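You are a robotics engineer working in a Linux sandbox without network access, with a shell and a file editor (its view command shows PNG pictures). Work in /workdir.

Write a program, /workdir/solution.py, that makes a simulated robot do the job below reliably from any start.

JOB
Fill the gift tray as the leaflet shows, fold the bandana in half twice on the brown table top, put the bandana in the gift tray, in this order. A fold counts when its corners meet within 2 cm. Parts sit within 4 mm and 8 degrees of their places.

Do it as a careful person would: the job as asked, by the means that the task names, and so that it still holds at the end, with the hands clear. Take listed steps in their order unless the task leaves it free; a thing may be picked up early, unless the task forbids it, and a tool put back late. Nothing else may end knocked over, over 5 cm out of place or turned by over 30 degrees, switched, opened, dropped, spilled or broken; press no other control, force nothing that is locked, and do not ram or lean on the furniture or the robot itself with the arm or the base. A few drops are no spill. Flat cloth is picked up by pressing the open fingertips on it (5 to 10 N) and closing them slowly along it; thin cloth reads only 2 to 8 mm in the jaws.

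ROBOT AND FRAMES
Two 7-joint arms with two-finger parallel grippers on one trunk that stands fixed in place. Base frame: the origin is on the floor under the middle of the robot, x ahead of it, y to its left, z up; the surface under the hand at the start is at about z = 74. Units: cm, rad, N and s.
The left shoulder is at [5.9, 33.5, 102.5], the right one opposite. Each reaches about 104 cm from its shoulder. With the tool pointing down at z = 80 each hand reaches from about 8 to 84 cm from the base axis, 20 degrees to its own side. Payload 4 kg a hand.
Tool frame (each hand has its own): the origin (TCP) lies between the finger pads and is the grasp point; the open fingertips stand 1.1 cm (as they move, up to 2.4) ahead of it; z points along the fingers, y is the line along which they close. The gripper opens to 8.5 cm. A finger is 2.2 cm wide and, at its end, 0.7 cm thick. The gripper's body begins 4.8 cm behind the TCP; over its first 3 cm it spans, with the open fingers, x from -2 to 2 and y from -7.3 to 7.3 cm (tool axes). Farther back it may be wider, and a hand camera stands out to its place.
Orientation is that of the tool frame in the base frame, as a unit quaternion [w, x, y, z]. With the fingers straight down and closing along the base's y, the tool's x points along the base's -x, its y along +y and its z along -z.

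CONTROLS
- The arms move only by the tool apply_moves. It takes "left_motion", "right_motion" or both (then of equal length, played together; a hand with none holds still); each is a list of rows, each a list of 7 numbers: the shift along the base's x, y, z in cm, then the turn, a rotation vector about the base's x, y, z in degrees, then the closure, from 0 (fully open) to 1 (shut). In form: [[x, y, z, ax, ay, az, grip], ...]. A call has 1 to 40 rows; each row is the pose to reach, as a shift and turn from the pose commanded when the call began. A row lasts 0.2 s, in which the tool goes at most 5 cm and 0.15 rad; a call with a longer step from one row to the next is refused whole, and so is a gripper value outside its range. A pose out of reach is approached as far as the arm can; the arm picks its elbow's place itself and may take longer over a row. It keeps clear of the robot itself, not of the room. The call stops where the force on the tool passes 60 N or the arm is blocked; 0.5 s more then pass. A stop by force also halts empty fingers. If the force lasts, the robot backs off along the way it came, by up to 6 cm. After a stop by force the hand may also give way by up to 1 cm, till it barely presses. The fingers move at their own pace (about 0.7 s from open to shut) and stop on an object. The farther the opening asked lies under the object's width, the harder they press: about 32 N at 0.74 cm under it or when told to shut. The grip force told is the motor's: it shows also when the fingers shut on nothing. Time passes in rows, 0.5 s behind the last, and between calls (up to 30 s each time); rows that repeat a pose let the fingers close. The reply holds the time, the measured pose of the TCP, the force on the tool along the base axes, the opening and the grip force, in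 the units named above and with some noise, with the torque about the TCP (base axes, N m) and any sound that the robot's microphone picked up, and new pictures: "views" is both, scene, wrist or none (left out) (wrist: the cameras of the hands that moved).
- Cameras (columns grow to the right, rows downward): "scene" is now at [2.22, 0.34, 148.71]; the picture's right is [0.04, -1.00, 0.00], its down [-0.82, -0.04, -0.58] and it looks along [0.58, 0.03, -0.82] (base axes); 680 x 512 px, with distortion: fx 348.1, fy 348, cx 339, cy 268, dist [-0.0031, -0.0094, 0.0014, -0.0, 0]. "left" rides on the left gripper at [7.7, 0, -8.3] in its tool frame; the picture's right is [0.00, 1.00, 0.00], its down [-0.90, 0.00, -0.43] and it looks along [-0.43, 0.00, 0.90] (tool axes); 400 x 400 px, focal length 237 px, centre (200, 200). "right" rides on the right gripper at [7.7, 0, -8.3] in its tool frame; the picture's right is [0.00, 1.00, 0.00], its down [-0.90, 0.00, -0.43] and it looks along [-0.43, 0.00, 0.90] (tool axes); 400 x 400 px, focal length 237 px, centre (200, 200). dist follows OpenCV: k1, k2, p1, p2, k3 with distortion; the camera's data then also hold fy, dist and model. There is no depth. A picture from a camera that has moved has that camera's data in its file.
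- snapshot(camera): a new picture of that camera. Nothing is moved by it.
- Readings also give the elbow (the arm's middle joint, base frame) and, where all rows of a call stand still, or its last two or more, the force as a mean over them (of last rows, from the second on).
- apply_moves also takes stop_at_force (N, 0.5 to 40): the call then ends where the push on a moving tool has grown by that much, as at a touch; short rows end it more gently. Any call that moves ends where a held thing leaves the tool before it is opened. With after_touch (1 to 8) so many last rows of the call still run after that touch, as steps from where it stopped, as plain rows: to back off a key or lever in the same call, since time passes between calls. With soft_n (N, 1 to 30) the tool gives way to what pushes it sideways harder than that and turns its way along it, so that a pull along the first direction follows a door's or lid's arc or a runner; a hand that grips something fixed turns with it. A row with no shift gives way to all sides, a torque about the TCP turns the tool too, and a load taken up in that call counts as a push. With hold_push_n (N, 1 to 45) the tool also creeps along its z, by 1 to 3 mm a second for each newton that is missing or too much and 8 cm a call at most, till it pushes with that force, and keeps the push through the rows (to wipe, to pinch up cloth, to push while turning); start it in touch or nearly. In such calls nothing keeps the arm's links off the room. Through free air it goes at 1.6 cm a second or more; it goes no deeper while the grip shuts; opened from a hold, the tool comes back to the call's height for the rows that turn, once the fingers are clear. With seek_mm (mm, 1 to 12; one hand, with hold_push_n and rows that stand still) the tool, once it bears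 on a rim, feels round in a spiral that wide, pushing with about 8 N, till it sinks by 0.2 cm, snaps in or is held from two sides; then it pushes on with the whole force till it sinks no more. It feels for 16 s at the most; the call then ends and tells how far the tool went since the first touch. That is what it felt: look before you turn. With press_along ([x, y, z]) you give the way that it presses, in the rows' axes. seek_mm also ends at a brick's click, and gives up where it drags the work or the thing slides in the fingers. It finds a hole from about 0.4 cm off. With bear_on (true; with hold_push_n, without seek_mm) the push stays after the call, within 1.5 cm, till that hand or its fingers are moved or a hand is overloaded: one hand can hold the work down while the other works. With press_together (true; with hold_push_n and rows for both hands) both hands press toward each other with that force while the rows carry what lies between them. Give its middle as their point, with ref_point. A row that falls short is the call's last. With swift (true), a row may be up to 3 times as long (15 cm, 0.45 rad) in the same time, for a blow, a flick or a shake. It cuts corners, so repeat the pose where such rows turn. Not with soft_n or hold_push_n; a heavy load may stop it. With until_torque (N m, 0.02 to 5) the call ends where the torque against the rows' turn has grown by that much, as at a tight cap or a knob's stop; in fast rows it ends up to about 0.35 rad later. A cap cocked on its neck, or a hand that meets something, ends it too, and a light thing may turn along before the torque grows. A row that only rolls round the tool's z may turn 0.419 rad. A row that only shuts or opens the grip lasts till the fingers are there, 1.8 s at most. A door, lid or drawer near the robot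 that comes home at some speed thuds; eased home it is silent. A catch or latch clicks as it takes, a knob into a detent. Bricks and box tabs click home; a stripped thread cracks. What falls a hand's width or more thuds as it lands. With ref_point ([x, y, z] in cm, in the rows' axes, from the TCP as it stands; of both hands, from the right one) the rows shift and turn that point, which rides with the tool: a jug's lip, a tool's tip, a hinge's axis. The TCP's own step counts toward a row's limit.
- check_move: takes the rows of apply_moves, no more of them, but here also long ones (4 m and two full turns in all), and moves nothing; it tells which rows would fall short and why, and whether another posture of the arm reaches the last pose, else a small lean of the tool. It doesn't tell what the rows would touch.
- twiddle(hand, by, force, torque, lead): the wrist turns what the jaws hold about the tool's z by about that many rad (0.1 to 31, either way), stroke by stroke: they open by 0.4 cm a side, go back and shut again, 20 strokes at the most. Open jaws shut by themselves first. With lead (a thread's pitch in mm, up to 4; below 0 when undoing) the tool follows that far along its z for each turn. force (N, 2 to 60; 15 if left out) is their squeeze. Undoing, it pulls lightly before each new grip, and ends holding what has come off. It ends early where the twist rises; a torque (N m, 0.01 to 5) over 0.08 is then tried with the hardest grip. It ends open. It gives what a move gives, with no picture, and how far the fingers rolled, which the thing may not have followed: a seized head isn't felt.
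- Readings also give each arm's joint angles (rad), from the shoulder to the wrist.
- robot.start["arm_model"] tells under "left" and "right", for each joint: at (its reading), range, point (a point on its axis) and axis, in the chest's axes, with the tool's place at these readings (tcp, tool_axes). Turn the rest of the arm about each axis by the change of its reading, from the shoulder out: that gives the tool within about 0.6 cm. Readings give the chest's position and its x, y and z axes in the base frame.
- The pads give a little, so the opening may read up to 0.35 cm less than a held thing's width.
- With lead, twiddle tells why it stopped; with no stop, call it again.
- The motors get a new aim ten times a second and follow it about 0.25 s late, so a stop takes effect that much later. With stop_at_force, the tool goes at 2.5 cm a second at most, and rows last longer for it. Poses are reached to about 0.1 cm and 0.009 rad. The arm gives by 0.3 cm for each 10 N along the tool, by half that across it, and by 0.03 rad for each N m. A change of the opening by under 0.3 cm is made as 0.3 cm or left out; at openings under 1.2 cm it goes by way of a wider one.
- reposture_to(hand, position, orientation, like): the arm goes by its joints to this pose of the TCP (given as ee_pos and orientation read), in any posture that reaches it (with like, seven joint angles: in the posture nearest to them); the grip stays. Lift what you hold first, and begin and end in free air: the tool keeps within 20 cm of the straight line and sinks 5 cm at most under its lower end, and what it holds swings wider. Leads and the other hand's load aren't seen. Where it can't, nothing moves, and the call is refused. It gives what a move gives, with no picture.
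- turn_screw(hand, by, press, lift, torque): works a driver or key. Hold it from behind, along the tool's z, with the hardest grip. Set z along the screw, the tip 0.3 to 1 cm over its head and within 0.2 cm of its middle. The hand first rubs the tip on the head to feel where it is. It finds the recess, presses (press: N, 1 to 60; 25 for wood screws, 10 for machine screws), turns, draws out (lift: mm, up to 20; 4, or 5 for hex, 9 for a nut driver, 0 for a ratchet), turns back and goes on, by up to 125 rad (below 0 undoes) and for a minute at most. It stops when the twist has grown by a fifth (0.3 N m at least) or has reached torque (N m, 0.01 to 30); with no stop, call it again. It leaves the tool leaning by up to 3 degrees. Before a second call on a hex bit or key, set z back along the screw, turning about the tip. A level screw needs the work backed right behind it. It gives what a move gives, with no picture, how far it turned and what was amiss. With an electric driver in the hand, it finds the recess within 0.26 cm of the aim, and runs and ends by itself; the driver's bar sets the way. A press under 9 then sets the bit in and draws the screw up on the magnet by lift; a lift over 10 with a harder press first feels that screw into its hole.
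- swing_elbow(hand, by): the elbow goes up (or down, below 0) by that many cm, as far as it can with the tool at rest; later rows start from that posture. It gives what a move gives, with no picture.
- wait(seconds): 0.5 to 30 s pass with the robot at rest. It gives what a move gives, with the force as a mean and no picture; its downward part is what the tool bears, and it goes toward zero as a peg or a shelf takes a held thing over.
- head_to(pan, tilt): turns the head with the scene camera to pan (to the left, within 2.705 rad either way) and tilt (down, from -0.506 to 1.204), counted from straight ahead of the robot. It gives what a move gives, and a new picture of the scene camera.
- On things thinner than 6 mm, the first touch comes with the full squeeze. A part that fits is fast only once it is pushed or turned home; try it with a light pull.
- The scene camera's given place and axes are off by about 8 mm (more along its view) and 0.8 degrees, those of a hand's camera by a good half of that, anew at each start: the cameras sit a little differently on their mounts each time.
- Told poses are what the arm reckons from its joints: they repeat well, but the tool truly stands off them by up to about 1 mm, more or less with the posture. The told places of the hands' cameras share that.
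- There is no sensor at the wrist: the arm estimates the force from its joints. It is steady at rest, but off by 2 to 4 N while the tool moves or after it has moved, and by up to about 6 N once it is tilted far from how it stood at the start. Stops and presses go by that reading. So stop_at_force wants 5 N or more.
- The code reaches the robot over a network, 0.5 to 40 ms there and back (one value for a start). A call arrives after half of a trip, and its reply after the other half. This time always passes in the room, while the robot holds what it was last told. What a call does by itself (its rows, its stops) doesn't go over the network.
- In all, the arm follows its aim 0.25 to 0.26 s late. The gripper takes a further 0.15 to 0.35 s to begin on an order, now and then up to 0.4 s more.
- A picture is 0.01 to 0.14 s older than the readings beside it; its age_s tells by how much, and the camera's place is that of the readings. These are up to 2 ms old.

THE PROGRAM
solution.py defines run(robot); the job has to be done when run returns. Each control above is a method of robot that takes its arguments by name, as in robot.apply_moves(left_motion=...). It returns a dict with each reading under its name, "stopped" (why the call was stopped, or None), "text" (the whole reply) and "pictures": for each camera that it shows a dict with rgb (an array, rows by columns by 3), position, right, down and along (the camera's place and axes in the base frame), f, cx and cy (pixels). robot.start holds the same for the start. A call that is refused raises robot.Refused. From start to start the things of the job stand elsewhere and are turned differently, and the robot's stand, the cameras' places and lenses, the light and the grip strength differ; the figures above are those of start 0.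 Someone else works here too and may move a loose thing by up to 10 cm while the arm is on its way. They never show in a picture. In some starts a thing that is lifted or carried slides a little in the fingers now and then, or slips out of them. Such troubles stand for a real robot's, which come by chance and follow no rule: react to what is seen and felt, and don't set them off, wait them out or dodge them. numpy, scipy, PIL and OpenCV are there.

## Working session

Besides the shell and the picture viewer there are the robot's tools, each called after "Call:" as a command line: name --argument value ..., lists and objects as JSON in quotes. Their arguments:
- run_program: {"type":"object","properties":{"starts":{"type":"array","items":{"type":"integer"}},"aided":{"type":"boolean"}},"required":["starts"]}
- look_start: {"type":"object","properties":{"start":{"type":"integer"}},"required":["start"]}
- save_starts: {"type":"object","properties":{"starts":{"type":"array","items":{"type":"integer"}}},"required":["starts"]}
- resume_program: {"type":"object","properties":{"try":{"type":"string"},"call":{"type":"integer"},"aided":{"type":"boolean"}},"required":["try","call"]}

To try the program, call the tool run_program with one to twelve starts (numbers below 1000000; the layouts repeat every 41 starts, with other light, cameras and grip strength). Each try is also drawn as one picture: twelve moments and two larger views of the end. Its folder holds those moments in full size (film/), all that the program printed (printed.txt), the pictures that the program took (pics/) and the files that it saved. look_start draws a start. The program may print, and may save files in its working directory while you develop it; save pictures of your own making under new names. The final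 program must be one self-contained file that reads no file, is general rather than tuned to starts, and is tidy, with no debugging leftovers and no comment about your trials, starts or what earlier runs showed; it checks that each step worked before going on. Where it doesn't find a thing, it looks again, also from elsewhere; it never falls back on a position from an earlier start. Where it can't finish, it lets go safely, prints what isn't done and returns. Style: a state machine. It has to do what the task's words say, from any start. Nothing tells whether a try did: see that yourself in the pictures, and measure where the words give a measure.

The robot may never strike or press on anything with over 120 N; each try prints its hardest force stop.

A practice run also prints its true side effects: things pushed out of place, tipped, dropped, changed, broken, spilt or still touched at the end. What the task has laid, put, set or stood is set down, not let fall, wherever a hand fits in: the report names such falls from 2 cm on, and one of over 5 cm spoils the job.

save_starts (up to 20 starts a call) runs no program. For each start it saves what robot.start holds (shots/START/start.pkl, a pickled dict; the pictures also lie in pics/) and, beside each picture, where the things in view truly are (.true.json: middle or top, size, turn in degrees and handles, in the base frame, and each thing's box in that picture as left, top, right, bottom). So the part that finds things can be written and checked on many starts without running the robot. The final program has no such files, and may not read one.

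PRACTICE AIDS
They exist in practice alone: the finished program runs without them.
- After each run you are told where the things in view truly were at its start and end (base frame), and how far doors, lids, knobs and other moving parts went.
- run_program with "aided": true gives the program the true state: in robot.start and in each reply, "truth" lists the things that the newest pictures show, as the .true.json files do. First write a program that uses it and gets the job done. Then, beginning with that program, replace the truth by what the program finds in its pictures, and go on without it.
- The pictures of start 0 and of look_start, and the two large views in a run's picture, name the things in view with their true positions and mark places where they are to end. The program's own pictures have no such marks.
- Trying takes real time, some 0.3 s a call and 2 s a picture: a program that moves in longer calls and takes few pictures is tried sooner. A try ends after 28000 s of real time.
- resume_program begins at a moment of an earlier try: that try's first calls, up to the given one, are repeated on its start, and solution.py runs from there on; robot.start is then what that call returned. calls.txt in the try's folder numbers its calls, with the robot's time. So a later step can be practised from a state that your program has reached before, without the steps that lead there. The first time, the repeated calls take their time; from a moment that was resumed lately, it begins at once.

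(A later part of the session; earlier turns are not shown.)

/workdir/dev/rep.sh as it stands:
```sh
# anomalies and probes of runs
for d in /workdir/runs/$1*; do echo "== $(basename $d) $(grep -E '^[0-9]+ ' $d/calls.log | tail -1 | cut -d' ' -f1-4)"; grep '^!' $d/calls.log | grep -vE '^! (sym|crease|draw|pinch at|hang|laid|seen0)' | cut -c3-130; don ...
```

Call:
run_program --starts '[227,228,231,233,235,236,239,240,241,242,243,244]' --aided true

```text
start 227: the program ran to its end; ended at 449 s after 257 calls; force stops 0; side effects: none; picture: runs/129_start227/film.png
truly, at the start (base frame, cm): gift tray middle [54.9, -48.6, 75.5], turned -91.0 degrees; divider bar middle [74.6, -22.1, 75.8], turned 80.0 degrees; velvet insert middle [61.5, -22.8, 77.3], turned -90.0 degrees; yellow miniature middle [44.6, -32.5, 76.5], turned -69.0 degrees; green miniature middle [52.1, -7.7, 76.5], turned 160.0 degrees; blue miniature middle [68.2, -17.7, 76.5], turned -94.0 degrees; pink miniature middle [51.6, -23.9, 76.5], turned 85.0 degrees; hand cream pot middle [54.5, -17.4, 75.6], turned 20.0 degrees; gold scarf ring middle [48.7, -18.6, 74.7], turned -52.0 degrees; silver scarf ring middle [49.7, -30.3, 74.7], turned -91.0 degrees; bandana middle [63.2, 19.7, 74.2], its own corners [[52.5, 39.9, 74.2], [42.7, 9.7, 74.1], [73.4, -1.3, 74.3], [84.1, 30.0, 74.1]], 94% lying open; brown table top top [75.5, -13.0, 74.0], turned -90.0 degrees; gift tray top [51.1, -48.5, 74.4], turned -91.0 degrees
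truly, at the end (base frame, cm): gift tray middle [55.4, -49.0, 75.5], turned -91.0 degrees; divider bar middle [62.2, -49.2, 76.2], turned 90.0 degrees; velvet insert middle [66.3, -49.2, 77.7], turned -91.0 degrees; yellow miniature middle [66.4, -40.9, 79.1], turned -91.0 degrees; green miniature middle [66.4, -44.1, 79.1], turned 89.0 degrees; blue miniature middle [66.3, -47.2, 79.1], turned -91.0 degrees; pink miniature middle [66.3, -50.2, 79.1], turned 89.0 degrees; hand cream pot middle [66.2, -53.9, 78.2], turned -23.0 degrees; gold scarf ring middle [66.2, -57.6, 78.9], turned -67.0 degrees; silver scarf ring middle [66.2, -57.6, 80.4], turned -101.0 degrees; bandana middle [51.9, -48.6, 74.8], its own corners [[59.5, -40.6, 74.7], [59.9, -40.7, 74.7], [60.0, -40.7, 74.5], [59.7, -40.7, 75.0]], 25% lying open; brown table top top [75.5, -13.0, 74.0], turned -90.0 degrees; gift tray top [51.6, -49.0, 74.4], turned -91.0 degrees
ok
! END divider 0.08 -0.13 -0.00 insert 0.01 0.04 -0.00 | cloth 0.6 at -0.3 0.4 top 76.6 real 1479

start 228: the program ran to its end; ended at 468 s after 265 calls; force stops 0; side effects: none; picture: runs/129_start228/film.png
truly, at the start (base frame, cm): gift tray middle [53.0, -50.8, 75.5], turned -112.0 degrees; divider bar middle [51.8, -31.0, 75.8], turned 178.0 degrees; velvet insert middle [49.5, -14.7, 77.3], turned 170.0 degrees; yellow miniature middle [62.3, -26.3, 76.5], turned -133.0 degrees; green miniature middle [37.3, -28.7, 76.5], turned 129.0 degrees; blue miniature middle [45.3, -22.2, 76.5], turned -24.0 degrees; pink miniature middle [33.1, -17.9, 76.5], turned -60.0 degrees; hand cream pot middle [56.7, -25.7, 75.6], turned -141.0 degrees; gold scarf ring middle [67.4, -20.6, 74.7], turned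 -88.0 degrees; silver scarf ring middle [60.8, -4.4, 74.7], turned 15.0 degrees; bandana middle [50.3, 20.3, 74.2], its own corners [[33.8, 36.1, 74.2], [34.0, 4.3, 74.1], [66.6, 3.6, 74.3], [66.9, 36.7, 74.1]], 94% lying open; brown table top top [65.5, -13.0, 74.0], turned -90.0 degrees; gift tray top [49.5, -49.4, 74.4], turned -112.0 degrees; leaflet middle [86.4, -43.9, 87.3], turned -79.0 degrees
truly, at the end (base frame, cm): gift tray middle [53.6, -50.7, 75.5], turned -112.0 degrees; divider bar middle [59.9, -53.2, 76.2], turned -111.0 degrees; velvet insert middle [63.8, -54.8, 77.7], turned -112.0 degrees; yellow miniature middle [66.8, -47.1, 79.1], turned -112.0 degrees; green miniature middle [65.6, -49.9, 79.1], turned 68.0 degrees; blue miniature middle [64.5, -52.9, 79.1], turned 68.0 degrees; pink miniature middle [63.3, -55.8, 79.1], turned -112.0 degrees; hand cream pot middle [62.1, -59.1, 78.2], turned -135.0 degrees; gold scarf ring middle [60.6, -62.6, 78.9], turned -96.0 degrees; silver scarf ring middle [60.7, -62.6, 80.4], turned 16.0 degrees; bandana middle [50.2, -49.4, 74.9], its own corners [[60.5, -44.8, 74.8], [60.2, -44.6, 74.7], [60.5, -44.7, 74.5], [60.6, -45.0, 75.0]], 25% lying open; brown table top top [65.5, -13.0, 74.0], turned -90.0 degrees; gift tray top [50.1, -49.3, 74.4], turned -112.0 degrees
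ok
! END divider -0.04 -0.15 -0.00 insert -0.02 0.13 -0.00 green -0.12 -0.17 -0.00 | cloth 0.6 at 0.1 0.3 top 77.2 real 1484

start 231: the program ran to its end; ended at 502 s after 282 calls; force stops 0; side effects: none; picture: runs/129_start231/film.png
truly, at the start (base frame, cm): gift tray middle [64.3, -49.5, 75.5], turned 10.0 degrees; divider bar middle [70.6, -17.3, 75.8], turned -68.0 degrees; velvet insert middle [60.7, -21.7, 77.3], turned 96.0 degrees; yellow miniature middle [52.8, -21.2, 76.5], turned 86.0 degrees; green miniature middle [76.3, -30.0, 76.5], turned -157.0 degrees; blue miniature middle [42.5, -33.1, 76.5], turned 136.0 degrees; pink miniature middle [53.4, -13.5, 76.5], turned -26.0 degrees; hand cream pot middle [46.1, -12.5, 75.6], turned -140.0 degrees; gold scarf ring middle [56.8, -7.3, 74.7], turned -176.0 degrees; silver scarf ring middle [47.9, -31.6, 74.7], turned -175.0 degrees; bandana middle [60.8, 19.7, 74.2], its own corners [[40.4, 30.0, 74.2], [49.9, -0.3, 74.1], [81.3, 8.6, 74.3], [71.8, 40.3, 74.1]], 94% lying open; brown table top top [75.5, -13.0, 74.0], turned -90.0 degrees; gift tray top [65.0, -53.2, 74.4], turned 10.0 degrees
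truly, at the end (base frame, cm): gift tray middle [64.7, -49.2, 75.5], turned 10.0 degrees; divider bar middle [63.6, -42.4, 76.2], turned 10.0 degrees; velvet insert middle [62.9, -38.3, 77.7], turned 10.0 degrees; yellow miniature middle [54.7, -39.7, 79.1], turned 10.0 degrees; green miniature middle [57.8, -39.2, 79.1], turned -170.0 degrees; blue miniature middle [60.8, -38.6, 79.1], turned -171.0 degrees; pink miniature middle [63.9, -38.1, 79.1], turned 10.0 degrees; hand cream pot middle [67.5, -37.6, 78.2], turned -152.0 degrees; gold scarf ring middle [71.0, -36.9, 78.9], turned 173.0 degrees; silver scarf ring middle [71.1, -37.0, 80.4], turned -180.0 degrees; bandana middle [65.2, -53.2, 74.8], its own corners [[55.9, -46.8, 74.8], [55.9, -46.8, 74.6], [56.0, -46.5, 74.5], [56.0, -46.6, 75.0]], 25% lying open; brown table top top [75.5, -13.0, 74.0], turned -90.0 degrees; gift tray top [65.3, -52.9, 74.4], turned 10.0 degrees
ok
! END insert 0.12 0.19 -0.00 gold ring -0.17 -0.03 0.00 silver ring -0.09 -0.14 0.00 | cloth 0.5 at -0.2 -0.1 top 76.4 real 1603

start 233: the program ran to its end; ended at 462 s after 677 calls; force stops 0; side effects: none; picture: runs/129_start233/film.png
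truly, at the start (base frame, cm): gift tray middle [60.9, -59.2, 75.5], turned 15.0 degrees; divider bar middle [65.5, -20.8, 75.8], turned -94.0 degrees; velvet insert middle [57.9, -20.5, 77.3], turned -85.0 degrees; yellow miniature middle [71.6, -23.2, 76.5], turned -43.0 degrees; green miniature middle [72.9, -16.8, 76.5], turned -63.0 degrees; blue miniature middle [41.6, -27.0, 76.5], turned 179.0 degrees; pink miniature middle [71.8, -34.1, 76.5], turned 1.0 degrees; hand cream pot middle [56.0, -35.0, 75.6], turned -75.0 degrees; gold scarf ring middle [44.1, -21.5, 74.7], turned 140.0 degrees; silver scarf ring middle [50.2, -25.8, 74.7], turned 91.0 degrees; bandana middle [54.0, 12.0, 74.2], its own corners [[36.5, 26.8, 74.2], [38.8, -4.9, 74.1], [71.3, -3.5, 74.3], [69.5, 29.5, 74.1]], 94% lying open; brown table top top [70.5, -18.0, 74.0], turned -90.0 degrees; gift tray top [61.9, -62.9, 74.4], turned 15.0 degrees
truly, at the end (base frame, cm): gift tray middle [61.2, -58.7, 75.5], turned 15.0 degrees; divider bar middle [59.4, -52.2, 76.2], turned -165.0 degrees; velvet insert middle [58.4, -48.1, 77.7], turned 15.0 degrees; yellow miniature middle [50.4, -50.2, 79.1], turned 14.0 degrees; green miniature middle [53.5, -49.4, 79.1], turned 15.0 degrees; blue miniature middle [56.5, -48.7, 79.1], turned -166.0 degrees; pink miniature middle [59.4, -47.8, 79.1], turned 15.0 degrees; hand cream pot middle [63.0, -46.9, 78.2], turned -72.0 degrees; gold scarf ring middle [66.5, -45.9, 78.9], turned 144.0 degrees; silver scarf ring middle [66.5, -46.1, 80.4], turned 90.0 degrees; bandana middle [61.3, 8.3, 74.2], its own corners [[69.0, 24.9, 74.1], [69.0, -8.5, 74.2], [69.3, -8.6, 74.5], [69.4, 24.9, 74.3]], 50% lying open; brown table top top [70.5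, -18.0, 74.0], turned -90.0 degrees; gift tray top [62.2, -62.4, 74.4], turned 15.0 degrees
ok
! GAVE UP the second fold
! END divider -0.06 -0.19 -0.00 insert 0.04 0.10 -0.00 silver ring -0.05 -0.16 0.00 | cloth 33.5 at 17.4 68.6 top 75.1 real 2889

start 235: the program ran to its end; ended at 494 s after 283 calls; force stops 0; side effects: none; picture: runs/129_start235/film.png
truly, at the start (base frame, cm): gift tray middle [53.7, -52.3, 75.5], turned -103.0 degrees; divider bar middle [66.1, -21.9, 75.8], turned -95.0 degrees; velvet insert middle [59.6, -19.1, 77.3], turned -91.0 degrees; yellow miniature middle [43.0, -17.9, 76.5], turned 56.0 degrees; green miniature middle [41.1, -26.3, 76.5], turned -47.0 degrees; blue miniature middle [47.0, -34.9, 76.5], turned -103.0 degrees; pink miniature middle [52.2, -11.0, 76.5], turned -175.0 degrees; hand cream pot middle [47.6, -5.6, 75.6], turned 77.0 degrees; gold scarf ring middle [46.4, -24.5, 74.7], turned -46.0 degrees; silver scarf ring middle [50.6, -17.8, 74.7], turned 92.0 degrees; bandana middle [58.1, 19.2, 74.2], its own corners [[37.9, 30.0, 74.2], [46.8, -0.5, 74.1], [78.3, 7.7, 74.3], [69.5, 39.6, 74.1]], 94% lying open; brown table top top [70.5, -13.0, 74.0], turned -90.0 degrees; gift tray top [50.0, -51.4, 74.4], turned -103.0 degrees
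truly, at the end (base frame, cm): gift tray middle [54.4, -52.1, 75.5], turned -103.0 degrees; divider bar middle [61.1, -53.6, 76.2], turned -103.0 degrees; velvet insert middle [65.0, -54.5, 77.7], turned -103.0 degrees; yellow miniature middle [66.9, -46.5, 79.1], turned 77.0 degrees; green miniature middle [66.2, -49.5, 79.1], turned -103.0 degrees; blue miniature middle [65.4, -52.6, 79.1], turned -103.0 degrees; pink miniature middle [64.8, -55.6, 79.1], turned 77.0 degrees; hand cream pot middle [63.9, -59.2, 78.2], turned 76.0 degrees; gold scarf ring middle [63.2, -62.7, 78.9], turned -61.0 degrees; silver scarf ring middle [63.1, -62.7, 80.4], turned 98.0 degrees; bandana middle [51.0, -51.3, 74.9], its own corners [[60.5, -45.6, 74.8], [60.6, -45.6, 74.7], [60.8, -45.0, 74.5], [60.7, -45.6, 75.0]], 26% lying open; brown table top top [70.5, -13.0, 74.0], turned -90.0 degrees; gift tray top [50.7, -51.3, 74.4], turned -103.0 degrees
ok
! END insert -0.05 0.01 -0.00 | cloth 0.8 at -0.0 0.4 top 76.6 real 1476

start 236: the program ran to its end; ended at 881 s after 240 calls; force stops 0; side effects: none; picture: runs/129_start236/film.png
truly, at the start (base frame, cm): gift tray middle [54.8, -30.1, 75.5], turned 80.0 degrees; divider bar middle [60.9, 9.6, 75.8], turned 6.0 degrees; velvet insert middle [54.7, -5.2, 77.3], turned -64.0 degrees; yellow miniature middle [42.1, 5.0, 76.5], turned 114.0 degrees; green miniature middle [42.1, -5.1, 76.5], turned -166.0 degrees; blue miniature middle [35.1, -20.9, 76.5], turned 39.0 degrees; pink miniature middle [36.2, 7.1, 76.5], turned 87.0 degrees; hand cream pot middle [70.7, -11.4, 75.6], turned 154.0 degrees; gold scarf ring middle [40.2, -9.8, 74.7], turned 111.0 degrees; silver scarf ring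 middle [41.4, -0.2, 74.7], turned -27.0 degrees; bandana middle [50.0, 29.0, 74.2], its own corners [[32.5, 43.7, 74.2], [34.8, 12.0, 74.1], [67.3, 13.4, 74.3], [65.4, 46.4, 74.1]], 94% lying open; brown table top top [65.5, 2.0, 74.0], turned -90.0 degrees; gift tray top [58.5, -30.8, 74.4], turned 80.0 degrees
truly, at the end (base frame, cm): gift tray middle [54.0, -28.6, 75.5], turned 79.0 degrees; divider bar middle [49.2, -27.6, 76.2], turned 80.0 degrees; velvet insert middle [45.1, -26.9, 78.9], turned 80.0 degrees; yellow miniature middle [42.1, 5.0, 76.5], turned 114.0 degrees; green miniature middle [42.1, -5.1, 76.5], turned -166.0 degrees; blue miniature middle [35.1, -20.9, 76.5], turned 39.0 degrees; pink miniature middle [36.2, 7.1, 76.5], turned 87.0 degrees; hand cream pot middle [70.7, -11.4, 75.6], turned 154.0 degrees; gold scarf ring middle [40.2, -9.8, 74.7], turned 111.0 degrees; silver scarf ring middle [41.4, -0.2, 74.7], turned -27.0 degrees; bandana middle [50.0, 29.0, 74.2], its own corners [[32.5, 43.7, 74.2], [34.8, 12.0, 74.1], [67.3, 13.4, 74.3], [65.4, 46.4, 74.1]], 94% lying open; brown table top top [65.5, 2.0, 74.0], turned -90.0 degrees; gift tray top [57.7, -29.3, 74.4], turned 79.0 degrees
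ok
! GAVE UP seating the insert
! END divider 0.07 -2.03 -0.00 insert -0.03 -1.80 1.20 yellow 39.09 8.49 -2.60 green 26.05 6.74 -2.60 blue 6.17 10.89 -2.60 pink 30.84 14.67 -2.60 pot 14.96 -22.52 -2.60 gold ring 7.60 7.79 -4.20 silver ring 17.26 8.28 -5.70 | cloth 46.1 at 55.8 18.8 top 76.0 real 1767

start 239: the program ran to its end; ended at 477 s after 263 calls; force stops 0; side effects: none; picture: runs/129_start239/film.png
truly, at the start (base frame, cm): gift tray middle [56.2, -54.4, 75.5], turned -54.0 degrees; divider bar middle [69.1, -18.4, 75.8], turned -89.0 degrees; velvet insert middle [59.3, -17.1, 77.3], turned -104.0 degrees; yellow miniature middle [37.9, 0.6, 76.5], turned -179.0 degrees; green miniature middle [73.8, -8.8, 76.5], turned -170.0 degrees; blue miniature middle [49.1, -33.3, 76.5], turned 18.0 degrees; pink miniature middle [47.6, -8.1, 76.5], turned -26.0 degrees; hand cream pot middle [33.0, -28.3, 75.6], turned 9.0 degrees; gold scarf ring middle [37.9, -22.1, 74.7], turned 46.0 degrees; silver scarf ring middle [46.0, -15.5, 74.7], turned 132.0 degrees; bandana middle [54.5, 18.9, 74.2], its own corners [[36.2, 32.5, 74.2], [40.3, 1.0, 74.1], [72.7, 4.4, 74.3], [68.9, 37.2, 74.1]], 94% lying open; brown table top top [70.5, -13.0, 74.0], turned -90.0 degrees; gift tray top [53.2, -56.7, 74.4], turned -54.0 degrees
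truly, at the end (base frame, cm): gift tray middle [56.8, -54.5, 75.5], turned -68.0 degrees; divider bar middle [63.1, -52.0, 76.2], turned -68.0 degrees; velvet insert middle [67.0, -50.4, 77.7], turned -69.0 degrees; yellow miniature middle [63.9, -42.8, 79.1], turned 112.0 degrees; green miniature middle [65.1, -45.7, 79.1], turned 111.0 degrees; blue miniature middle [66.2, -48.5, 79.1], turned -69.0 degrees; pink miniature middle [67.4, -51.4, 79.1], turned -69.0 degrees; hand cream pot middle [68.6, -54.8, 78.2], turned 1.0 degrees; gold scarf ring middle [70.1, -58.1, 78.9], turned 22.0 degrees; silver scarf ring middle [70.0, -58.3, 80.4], turned 123.0 degrees; bandana middle [53.3, -56.2, 74.8], its own corners [[57.4, -45.7, 74.8], [57.6, -45.8, 74.7], [57.9, -45.7, 74.5], [57.6, -45.7, 75.0]], 26% lying open; brown table top top [70.5, -13.0, 74.0], turned -90.0 degrees; gift tray top [53.3, -55.9, 74.4], turned -68.0 degrees
ok
! END divider 0.04 -0.15 -0.00 insert 0.02 0.13 -0.00 yellow -0.01 -0.17 -0.00 gold ring -0.09 0.13 0.00 | cloth 0.6 at 0.3 0.0 top 76.5 real 1470

start 240: the program ran to its end; ended at 430 s after 250 calls; force stops 0; side effects: none; picture: runs/129_start240/film.png
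truly, at the start (base frame, cm): gift tray middle [49.3, -46.4, 75.5], turned -88.0 degrees; divider bar middle [57.5, -19.1, 75.8], turned -91.0 degrees; velvet insert middle [50.1, -17.3, 77.3], turned -105.0 degrees; yellow miniature middle [62.6, -17.9, 76.5], turned 143.0 degrees; green miniature middle [68.7, -28.0, 76.5], turned -74.0 degrees; blue miniature middle [37.2, -31.9, 76.5], turned 86.0 degrees; pink miniature middle [32.4, -22.6, 76.5], turned -146.0 degrees; hand cream pot middle [38.2, -14.8, 75.6], turned 126.0 degrees; gold scarf ring middle [34.8, -27.2, 74.7], turned 177.0 degrees; silver scarf ring middle [43.8, -30.9, 74.7], turned 100.0 degrees; bandana middle [51.5, 17.4, 74.2], its own corners [[31.8, 29.0, 74.2], [39.3, -1.8, 74.1], [71.1, 4.8, 74.3], [63.9, 37.1, 74.1]], 94% lying open; brown table top top [65.5, -13.0, 74.0], turned -90.0 degrees; gift tray top [45.5, -46.5, 74.4], turned -88.0 degrees
truly, at the end (base frame, cm): gift tray middle [49.8, -46.6, 75.5], turned -88.0 degrees; divider bar middle [56.6, -46.5, 76.2], turned -88.0 degrees; velvet insert middle [60.7, -46.3, 77.7], turned -88.0 degrees; yellow miniature middle [60.4, -38.2, 79.1], turned 92.0 degrees; green miniature middle [60.5, -41.3, 79.1], turned -88.0 degrees; blue miniature middle [60.6, -44.3, 79.1], turned 92.0 degrees; pink miniature middle [60.7, -47.5, 79.1], turned 92.0 degrees; hand cream pot middle [60.8, -51.1, 78.2], turned 94.0 degrees; gold scarf ring middle [61.0, -54.7, 78.9], turned 164.0 degrees; silver scarf ring middle [60.9, -54.7, 80.4], turned 99.0 degrees; bandana middle [45.8, -46.9, 74.9], its own corners [[53.2, -38.5, 74.7], [53.6, -38.6, 74.6], [53.8, -38.8, 74.5], [53.5, -38.7, 75.0]], 25% lying open; brown table top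 top [65.5, -13.0, 74.0], turned -90.0 degrees; gift tray top [46.0, -46.8, 74.4], turned -88.0 degrees
ok
! END divider 0.14 -0.13 -0.00 insert 0.08 0.04 -0.00 | cloth 0.7 at 0.2 -0.1 top 76.9 real 1504

start 241: the program ran to its end; ended at 530 s after 308 calls; force stops 0; side effects: none; picture: runs/129_start241/film.png
truly, at the start (base frame, cm): gift tray middle [56.1, -38.6, 75.5], turned -1.0 degrees; divider bar middle [61.5, -10.0, 75.8], turned -90.0 degrees; velvet insert middle [55.7, -10.3, 77.3], turned -94.0 degrees; yellow miniature middle [37.4, -16.6, 76.5], turned -121.0 degrees; green miniature middle [30.4, 4.7, 76.5], turned -143.0 degrees; blue miniature middle [47.6, -8.6, 76.5], turned 64.0 degrees; pink miniature middle [61.3, 4.4, 76.5], turned 144.0 degrees; hand cream pot middle [43.8, -14.4, 75.6], turned -72.0 degrees; gold scarf ring middle [69.2, -15.6, 74.7], turned -149.0 degrees; silver scarf ring middle [38.4, 4.5, 74.7], turned 27.0 degrees; bandana middle [50.6, 25.9, 74.2], its own corners [[34.6, 42.2, 74.2], [33.8, 10.5, 74.1], [66.3, 8.7, 74.3], [67.7, 41.7, 74.1]], 94% lying open; brown table top top [65.5, -3.0, 74.0], turned -90.0 degrees; gift tray top [56.0, -42.4, 74.4], turned -1.0 degrees
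truly, at the end (base frame, cm): gift tray middle [56.9, -38.0, 75.5], turned 73.0 degrees; divider bar middle [50.4, -36.0, 76.2], turned 73.0 degrees; velvet insert middle [46.5, -34.7, 77.7], turned 73.0 degrees; yellow miniature middle [44.1, -42.6, 79.1], turned -108.0 degrees; green miniature middle [45.0, -39.6, 79.1], turned -107.0 degrees; blue miniature middle [45.9, -36.7, 79.1], turned 73.0 degrees; pink miniature middle [46.8, -33.7, 79.1], turned -106.0 degrees; hand cream pot middle [47.8, -30.2, 78.2], turned -2.0 degrees; gold scarf ring middle [49.0, -26.8, 78.9], turned -63.0 degrees; silver scarf ring middle [49.0, -26.7, 80.4], turned 103.0 degrees; bandana middle [60.9, -39.2, 74.8], its own corners [[70.8, -33.9, 74.8], [70.8, -34.0, 74.7], [70.9, -34.0, 74.5], [71.0, -34.0, 75.0]], 25% lying open; brown table top top [65.5, -3.0, 74.0], turned -90.0 degrees; gift tray top [60.6, -39.1, 74.4], turned 73.0 degrees
ok
! GAVE UP putting the tray back
! END insert 0.12 0.05 -0.00 | cloth 0.5 at 0.0 -0.3 top 76.6 real 1639

start 242: the program ran to its end; ended at 440 s after 254 calls; force stops 0; side effects: none; picture: runs/129_start242/film.png
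truly, at the start (base frame, cm): gift tray middle [53.6, -57.9, 75.5], turned -106.0 degrees; divider bar middle [74.1, -32.8, 75.8], turned 89.0 degrees; velvet insert middle [51.1, -29.4, 77.3], turned 89.0 degrees; yellow miniature middle [46.9, -11.0, 76.5], turned -26.0 degrees; green miniature middle [37.6, -13.6, 76.5], turned 32.0 degrees; blue miniature middle [51.4, -15.0, 76.5], turned -166.0 degrees; pink miniature middle [75.7, -17.1, 76.5], turned -95.0 degrees; hand cream pot middle [62.9, -22.0, 75.6], turned 36.0 degrees; gold scarf ring middle [43.3, -30.0, 74.7], turned -146.0 degrees; silver scarf ring middle [38.0, -37.1, 74.7], turned -43.0 degrees; bandana middle [54.8, 12.8, 74.2], its own corners [[38.6, 28.9, 74.2], [38.2, -2.9, 74.1], [70.8, -4.2, 74.3], [71.6, 28.9, 74.1]], 93% lying open; brown table top top [70.5, -18.0, 74.0], turned -90.0 degrees; gift tray top [50.0, -56.9, 74.4], turned -106.0 degrees
truly, at the end (base frame, cm): gift tray middle [53.9, -58.4, 75.5], turned -106.0 degrees; divider bar middle [60.5, -60.3, 76.2], turned 75.0 degrees; velvet insert middle [64.3, -61.4, 77.7], turned -106.0 degrees; yellow miniature middle [66.5, -53.4, 79.1], turned -106.0 degrees; green miniature middle [65.7, -56.5, 79.1], turned 74.0 degrees; blue miniature middle [64.8, -59.5, 79.1], turned 74.0 degrees; pink miniature middle [64.0, -62.4, 79.1], turned 75.0 degrees; hand cream pot middle [63.0, -65.9, 78.2], turned 4.0 degrees; gold scarf ring middle [62.1, -69.5, 78.9], turned -162.0 degrees; silver scarf ring middle [62.1, -69.4, 80.4], turned -59.0 degrees; bandana middle [50.5, -57.3, 74.8], its own corners [[60.1, -51.6, 74.8], [60.2, -51.7, 74.7], [60.4, -51.7, 74.5], [60.2, -51.6, 75.0]], 26% lying open; brown table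 top top [70.5, -18.0, 74.0], turned -90.0 degrees; gift tray top [50.3, -57.4, 74.4], turned -106.0 degrees
ok
! END insert 0.02 -0.04 -0.00 | cloth 0.5 at -0.1 0.3 top 76.4 real 1503

start 243: the program ran to its end; ended at 461 s after 253 calls; force stops 0; side effects: none; picture: runs/129_start243/film.png
truly, at the start (base frame, cm): gift tray middle [49.5, -47.3, 75.5], turned -162.0 degrees; divider bar middle [68.2, -6.9, 75.8], turned -91.0 degrees; velvet insert middle [56.7, -4.1, 77.3], turned 120.0 degrees; yellow miniature middle [51.0, -24.4, 76.5], turned -58.0 degrees; green miniature middle [40.0, -1.6, 76.5], turned 66.0 degrees; blue miniature middle [46.2, -4.0, 76.5], turned 130.0 degrees; pink miniature middle [41.1, -6.7, 76.5], turned 50.0 degrees; hand cream pot middle [36.0, -19.6, 75.6], turned 70.0 degrees; gold scarf ring middle [45.3, -22.4, 74.7], turned -148.0 degrees; silver scarf ring middle [51.4, -19.7, 74.7], turned 161.0 degrees; bandana middle [56.9, 27.2, 74.2], its own corners [[39.6, 42.2, 74.2], [41.4, 10.4, 74.1], [74.0, 11.4, 74.3], [72.6, 44.4, 74.1]], 94% lying open; brown table top top [70.5, -3.0, 74.0], turned -90.0 degrees; gift tray top [48.4, -43.7, 74.4], turned -162.0 degrees
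truly, at the end (base frame, cm): gift tray middle [50.1, -47.7, 75.5], turned -162.0 degrees; divider bar middle [52.2, -54.2, 76.2], turned 18.0 degrees; velvet insert middle [53.4, -58.1, 77.7], turned -162.0 degrees; yellow miniature middle [61.2, -55.5, 79.1], turned 19.0 degrees; green miniature middle [58.2, -56.5, 79.1], turned 18.0 degrees; blue miniature middle [55.2, -57.5, 79.1], turned -162.0 degrees; pink miniature middle [52.3, -58.5, 79.1], turned 18.0 degrees; hand cream pot middle [49.0, -59.5, 78.2], turned 66.0 degrees; gold scarf ring middle [45.4, -60.7, 78.9], turned -145.0 degrees; silver scarf ring middle [45.5, -60.7, 80.4], turned 162.0 degrees; bandana middle [49.0, -43.8, 74.8], its own corners [[54.1, -33.8, 74.7], [54.3, -33.9, 74.7], [54.4, -33.8, 74.5], [54.3, -33.8, 75.0]], 25% lying open; brown table top top [70.5, -3.0, 74.0], turned -90.0 degrees; gift tray top [48.9, -44.0, 74.4], turned -162.0 degrees
ok
! END insert 0.08 0.05 -0.00 | cloth 0.5 at -0.2 -0.1 top 76.4 real 1471

start 244: the program ran to its end; ended at 467 s after 267 calls; force stops 0; side effects: none; picture: runs/129_start244/film.png
truly, at the start (base frame, cm): gift tray middle [57.6, -42.2, 75.5], turned 151.0 degrees; divider bar middle [67.9, -8.9, 75.8], turned -92.0 degrees; velvet insert middle [59.4, -8.2, 77.3], turned -96.0 degrees; yellow miniature middle [46.1, -2.6, 76.5], turned -138.0 degrees; green miniature middle [39.8, -5.4, 76.5], turned -151.0 degrees; blue miniature middle [48.4, 6.5, 76.5], turned -164.0 degrees; pink miniature middle [47.3, -13.3, 76.5], turned -158.0 degrees; hand cream pot middle [51.8, -7.2, 75.6], turned -163.0 degrees; gold scarf ring middle [40.8, 3.9, 74.7], turned 140.0 degrees; silver scarf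 ring middle [51.0, -1.1, 74.7], turned -81.0 degrees; bandana middle [57.8, 28.3, 74.2], its own corners [[38.9, 41.2, 74.2], [44.3, 9.9, 74.1], [76.6, 14.5, 74.3], [71.5, 47.1, 74.1]], 94% lying open; brown table top top [70.5, -3.0, 74.0], turned -90.0 degrees; gift tray top [59.4, -38.9, 74.4], turned 151.0 degrees
truly, at the end (base frame, cm): gift tray middle [57.8, -42.7, 75.5], turned 166.0 degrees; divider bar middle [56.1, -49.3, 76.2], turned -14.0 degrees; velvet insert middle [55.1, -53.3, 77.7], turned 166.0 degrees; yellow miniature middle [63.0, -55.3, 79.1], turned 166.0 degrees; green miniature middle [60.0, -54.5, 79.1], turned 166.0 degrees; blue miniature middle [56.9, -53.8, 79.1], turned 166.0 degrees; pink miniature middle [54.0, -53.1, 79.1], turned 166.0 degrees; hand cream pot middle [50.5, -52.1, 78.2], turned -148.0 degrees; gold scarf ring middle [46.9, -51.3, 78.9], turned 154.0 degrees; silver scarf ring middle [46.9, -51.2, 80.4], turned -61.0 degrees; bandana middle [58.7, -38.7, 74.8], its own corners [[68.3, -32.7, 74.8], [68.1, -32.6, 74.7], [68.2, -32.6, 74.5], [68.2, -32.8, 75.0]], 25% lying open; brown table top top [70.5, -3.0, 74.0], turned -90.0 degrees; gift tray top [58.7, -39.0, 74.4], turned 166.0 degrees
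ok
! END insert 0.06 0.08 -0.00 | cloth 0.5 at 0.1 -0.2 top 77.0 real 1423
```

```bash
cd /workdir; sh dev/rep.sh 129 | cut -c1-170 | grep -v -E "sym|pinch at|crease|hang|laid|draw" | head -230
```

```text
== 129_start227 257 repos t449.3 r1479
slid in hand green [0.01 0.02 0.32] 0.9
seen1 pairs 0.5(0.3 -0.2 0.3) 0.5(0.5 0.0 0.2) top 75.1
seen2 1.1 al 0.4 -0.2 -0.6 0.4 sd 0.2 -0.0 -0.2 0.0 top 75.9
seen2 0.6 al 0.1 0.0 0.0 -0.1 sd 0.3 -0.1 -0.2 0.1 top 77.4
seen2 0.6 al 0.1 -0.0 -0.0 -0.0 sd 0.3 -0.1 -0.2 0.1 top 76.6 0.0
END divider 0.08 -0.13 -0.00 insert 0.01 0.04 -0.00 | cloth 0.6 at -0.3 0.4 top 76.6 real 1479
== 129_start228 265 repos t467.7 r1484
centre [0.42 0.07 0.05]
seen1 pairs 0.4(0.2 -0.2 0.3) 0.6(0.6 -0.1 0.2) top 75.3
seen2 1.0 al 0.0 0.3 -0.6 0.2 sd -0.2 0.6 -0.0 -0.3 top 76.4
seen2 0.6 al -0.1 0.0 0.1 -0.1 sd -0.1 0.3 0.0 -0.2 top 77.2
seen2 0.6 al -0.0 0.1 0.1 -0.2 sd -0.1 0.3 -0.0 -0.2 top 77.2 0.0
END divider -0.04 -0.15 -0.00 insert -0.02 0.13 -0.00 green -0.12 -0.17 -0.00 | cloth 0.6 at 0.1 0.3 top 77.2 real 1484
== 129_start231 282 repos t502.0 r1604
seen1 pairs 0.5(0.3 -0.2 0.3) 0.5(0.5 0.0 0.1) top 75.2
seen2 1.1 al 0.4 0.1 -0.7 0.2 sd 0.1 0.2 -0.2 -0.2 top 75.9
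slid [ 64.61 -49.05] 10 [ 64.61 -49.05] -65 [-0.19  0.12]
seen2 0.5 al 0.1 0.0 -0.1 -0.1 sd 0.2 0.1 -0.1 -0.1 top 76.7
seen2 0.5 al 0.1 0.0 -0.1 -0.0 sd 0.2 0.1 -0.2 -0.1 top 76.4 0.0
slid [ 64.68 -49.15] -64 [ 64.61 -49.05] 10 [-0.12  0.1 ]
END insert 0.12 0.19 -0.00 gold ring -0.17 -0.03 0.00 silver ring -0.09 -0.14 0.00 | cloth 0.5 at -0.2 -0.1 top 76.4 real 1603
== 129_start233 677 repos t462.3 r2889
seen1 pairs 0.4(0.3 -0.1 0.3) 0.4(0.4 0.0 0.2) top 75.1
fold_again None there is no room for the second fold
seen1 pairs 0.4(0.3 -0.1 0.3) 0.4(0.4 0.0 0.2) top 75.1
fold_again None there is no room for the second fold
seen1 pairs 0.4(0.3 -0.1 0.3) 0.4(0.4 0.0 0.2) top 75.1
fold_again None there is no room for the second fold
seen1 pairs 0.4(0.3 -0.1 0.3) 0.4(0.4 0.0 0.2) top 75.1
fold_again None there is no room for the second fold
seen1 pairs 0.4(0.3 -0.1 0.3) 0.4(0.4 0.0 0.2) top 75.1
fold_again None there is no room for the second fold
seen1 pairs 0.4(0.3 -0.1 0.3) 0.4(0.4 0.0 0.2) top 75.1
fold_again None there is no room for the second fold
seen1 pairs 0.4(0.3 -0.1 0.3) 0.4(0.4 0.0 0.2) top 75.1
fold_again None there is no room for the second fold
seen1 pairs 0.4(0.3 -0.1 0.3) 0.4(0.4 0.0 0.2) top 75.1
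fold_again None there is no room for the second fold
seen1 pairs 0.4(0.3 -0.1 0.3) 0.4(0.4 0.0 0.2) top 75.1
fold_again None there is no room for the second fold
GAVE UP the second fold
END divider -0.06 -0.19 -0.00 insert 0.04 0.10 -0.00 silver ring -0.05 -0.16 0.00 | cloth 33.5 at 17.4 68.6 top 75.1 real 2889
== 129_start235 283 repos t494.2 r1477
rim green 0 1.68
seat_part gold ring the right hand was stopped: stopped in row 5 (right hand): the held thing left the tool; t
seen1 pairs 0.5(0.4 -0.1 0.2) 0.5(0.5 -0.1 0.2) top 75.1
seen2 0.8 al 0.3 0.2 -0.5 0.1 sd 0.0 0.2 -0.1 -0.2 top 76.3
seen2 1.0 al -0.2 -0.2 0.6 -0.2 sd 0.1 0.0 -0.1 -0.1 top 77.5
seen2 0.8 al -0.2 -0.2 0.5 -0.1 sd 0.1 0.0 -0.0 -0.1 top 76.6 0.0
END insert -0.05 0.01 -0.00 | cloth 0.8 at -0.0 0.4 top 76.6 real 1476
== 129_start236 240 repos t881.4 r1768
rim divider 0 2.93
cannot leave divider
set down divider [61. -2. 74.] 1.51
rim divider 0 2.8
rim divider 1 0.86
cannot leave divider
set down divider [61. -2. 74.] 2.09
rim divider 0 3.29
rim divider 1 3.64
rim divider 2 4.12
set down divider [61. -2. 74.] 1.46
not seated insert
not seated twice insert
push_part insert there is no way to grip or push the insert
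push_part insert there is no way to grip or push the insert
push_part insert there is no way to grip or push the insert
push_part insert there is no way to grip or push the insert
push_part insert there is no way to grip or push the insert
push_part insert there is no way to grip or push the insert
push_part insert there is no way to grip or push the insert
push_part insert there is no way to grip or push the insert
push_part insert there is no way to grip or push the insert
GAVE UP seating the insert
END divider 0.07 -2.03 -0.00 insert -0.03 -1.80 1.20 yellow 39.09 8.49 -2.60 green 26.05 6.74 -2.60 blue 6.17 10.89 -2.60 pink 3
== 129_start239 263 repos t477.3 r1470
seen1 pairs 0.5(0.4 -0.1 0.2) 0.5(0.4 0.2 0.2) top 75.2
seen2 1.1 al 0.3 0.0 -0.7 0.3 sd 0.1 0.2 -0.3 -0.1 top 76.1
slid [ 56.79 -54.42] -54 [ 56.79 -54.42] -69 [-0.03 -0.25]
seen2 0.6 al 0.1 -0.1 -0.0 0.1 sd 0.2 0.1 -0.3 -0.0 top 77.1
seen2 0.6 al 0.1 -0.1 -0.1 0.0 sd 0.2 0.1 -0.3 0.0 top 76.5 0.0
END divider 0.04 -0.15 -0.00 insert 0.02 0.13 -0.00 yellow -0.01 -0.17 -0.00 gold ring -0.09 0.13 0.00 | cloth 0.6 at 0.3 0.0 to
== 129_start240 250 repos t430.0 r1505
slid in hand green [ 0.01 -0.    0.28] 0.94
seen1 pairs 0.4(0.4 -0.1 0.1) 0.4(0.4 0.0 0.2) top 74.8
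seen2 1.2 al 0.3 0.0 -0.7 0.3 sd 0.4 -0.0 -0.3 -0.0 top 77.2
seen2 0.7 al 0.2 -0.1 -0.2 0.1 sd 0.3 -0.1 -0.3 0.1 top 77.8
seen2 0.7 al 0.2 0.0 -0.2 -0.0 sd 0.3 -0.1 -0.3 0.0 top 76.9 0.0
END divider 0.14 -0.13 -0.00 insert 0.08 0.04 -0.00 | cloth 0.7 at 0.2 -0.1 top 76.9 real 1504
== 129_start241 308 repos t530.3 r1640
seen1 pairs 0.4(0.2 -0.2 0.3) 0.5(0.5 -0.1 0.2) top 75.1
seen2 0.9 al 0.3 0.0 -0.5 0.2 sd 0.1 0.1 -0.1 -0.2 top 76.1
slid [ 56.68 -38.13] -1 [ 56.68 -38.13] 74 [-0.08  0.24]
seen2 0.5 al 0.1 -0.0 -0.0 -0.0 sd 0.1 0.0 -0.1 -0.1 top 77.1
seen2 0.5 al 0.0 -0.0 -0.0 0.0 sd 0.1 0.1 -0.0 -0.1 top 76.6 0.0
return_tray None the tray cannot be moved
return_tray None the tray cannot be moved
return_tray None the tray cannot be moved
return_tray None the tray cannot be moved
return_tray None the tray cannot be moved
return_tray None the tray cannot be moved
return_tray None the tray cannot be moved
return_tray None the tray cannot be moved
return_tray None the tray cannot be moved
GAVE UP putting the tray back
END insert 0.12 0.05 -0.00 | cloth 0.5 at 0.0 -0.3 top 76.6 real 1639
== 129_start242 254 repos t439.9 r1504
slid in hand blue [0.02 0.03 0.36] 0.92
seen1 pairs 0.3(0.2 0.1 0.2) 0.4(0.3 -0.2 0.2) top 75.2
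seen2 0.8 al 0.1 0.0 -0.4 0.2 sd 0.1 0.1 -0.3 0.0 top 76.1
seen2 0.5 al 0.0 -0.1 -0.0 0.0 sd 0.1 0.0 -0.2 0.0 top 77.1
seen2 0.5 al 0.0 -0.1 -0.0 0.0 sd 0.1 0.0 -0.2 0.0 top 76.4 0.0
END insert 0.02 -0.04 -0.00 | cloth 0.5 at -0.1 0.3 top 76.4 real 1503
== 129_start243 253 repos t460.8 r1472
slid in hand blue [-0.   -0.04  0.49] 0.92
seen1 pairs 0.4(0.3 -0.1 0.3) 0.5(0.5 0.0 0.2) top 75.1
seen2 0.9 al 0.3 0.0 -0.5 0.2 sd 0.1 0.2 -0.1 -0.1 top 76.1
seen2 0.5 al 0.1 -0.1 -0.0 0.0 sd 0.2 -0.0 -0.1 -0.0 top 77.1
seen2 0.5 al 0.1 -0.1 -0.0 0.0 sd 0.2 -0.0 -0.1 -0.0 top 76.4 0.0
END insert 0.08 0.05 -0.00 | cloth 0.5 at -0.2 -0.1 top 76.4 real 1471
== 129_start244 267 repos t467.0 r1423
seen1 pairs 0.5(0.4 -0.2 0.2) 0.6(0.6 -0.1 0.1) top 75.3
seen2 0.7 al -0.2 0.1 -0.1 0.3 sd -0.2 0.2 0.1 -0.1 top 76.2
slid [ 57.88 -42.75] 151 [ 57.88 -42.75] 166 [ 0.23 -0.03]
seen2 0.5 al -0.0 0.1 0.1 -0.1 sd -0.1 0.1 -0.0 0.0 top 77.2
seen2 0.5 al -0.0 0.0 0.1 -0.1 sd -0.1 0.1 0.0 -0.0 top 77.0 0.0
END insert 0.06 0.08 -0.00 | cloth 0.5 at 0.1 -0.2 top 77.0 real 1423
```

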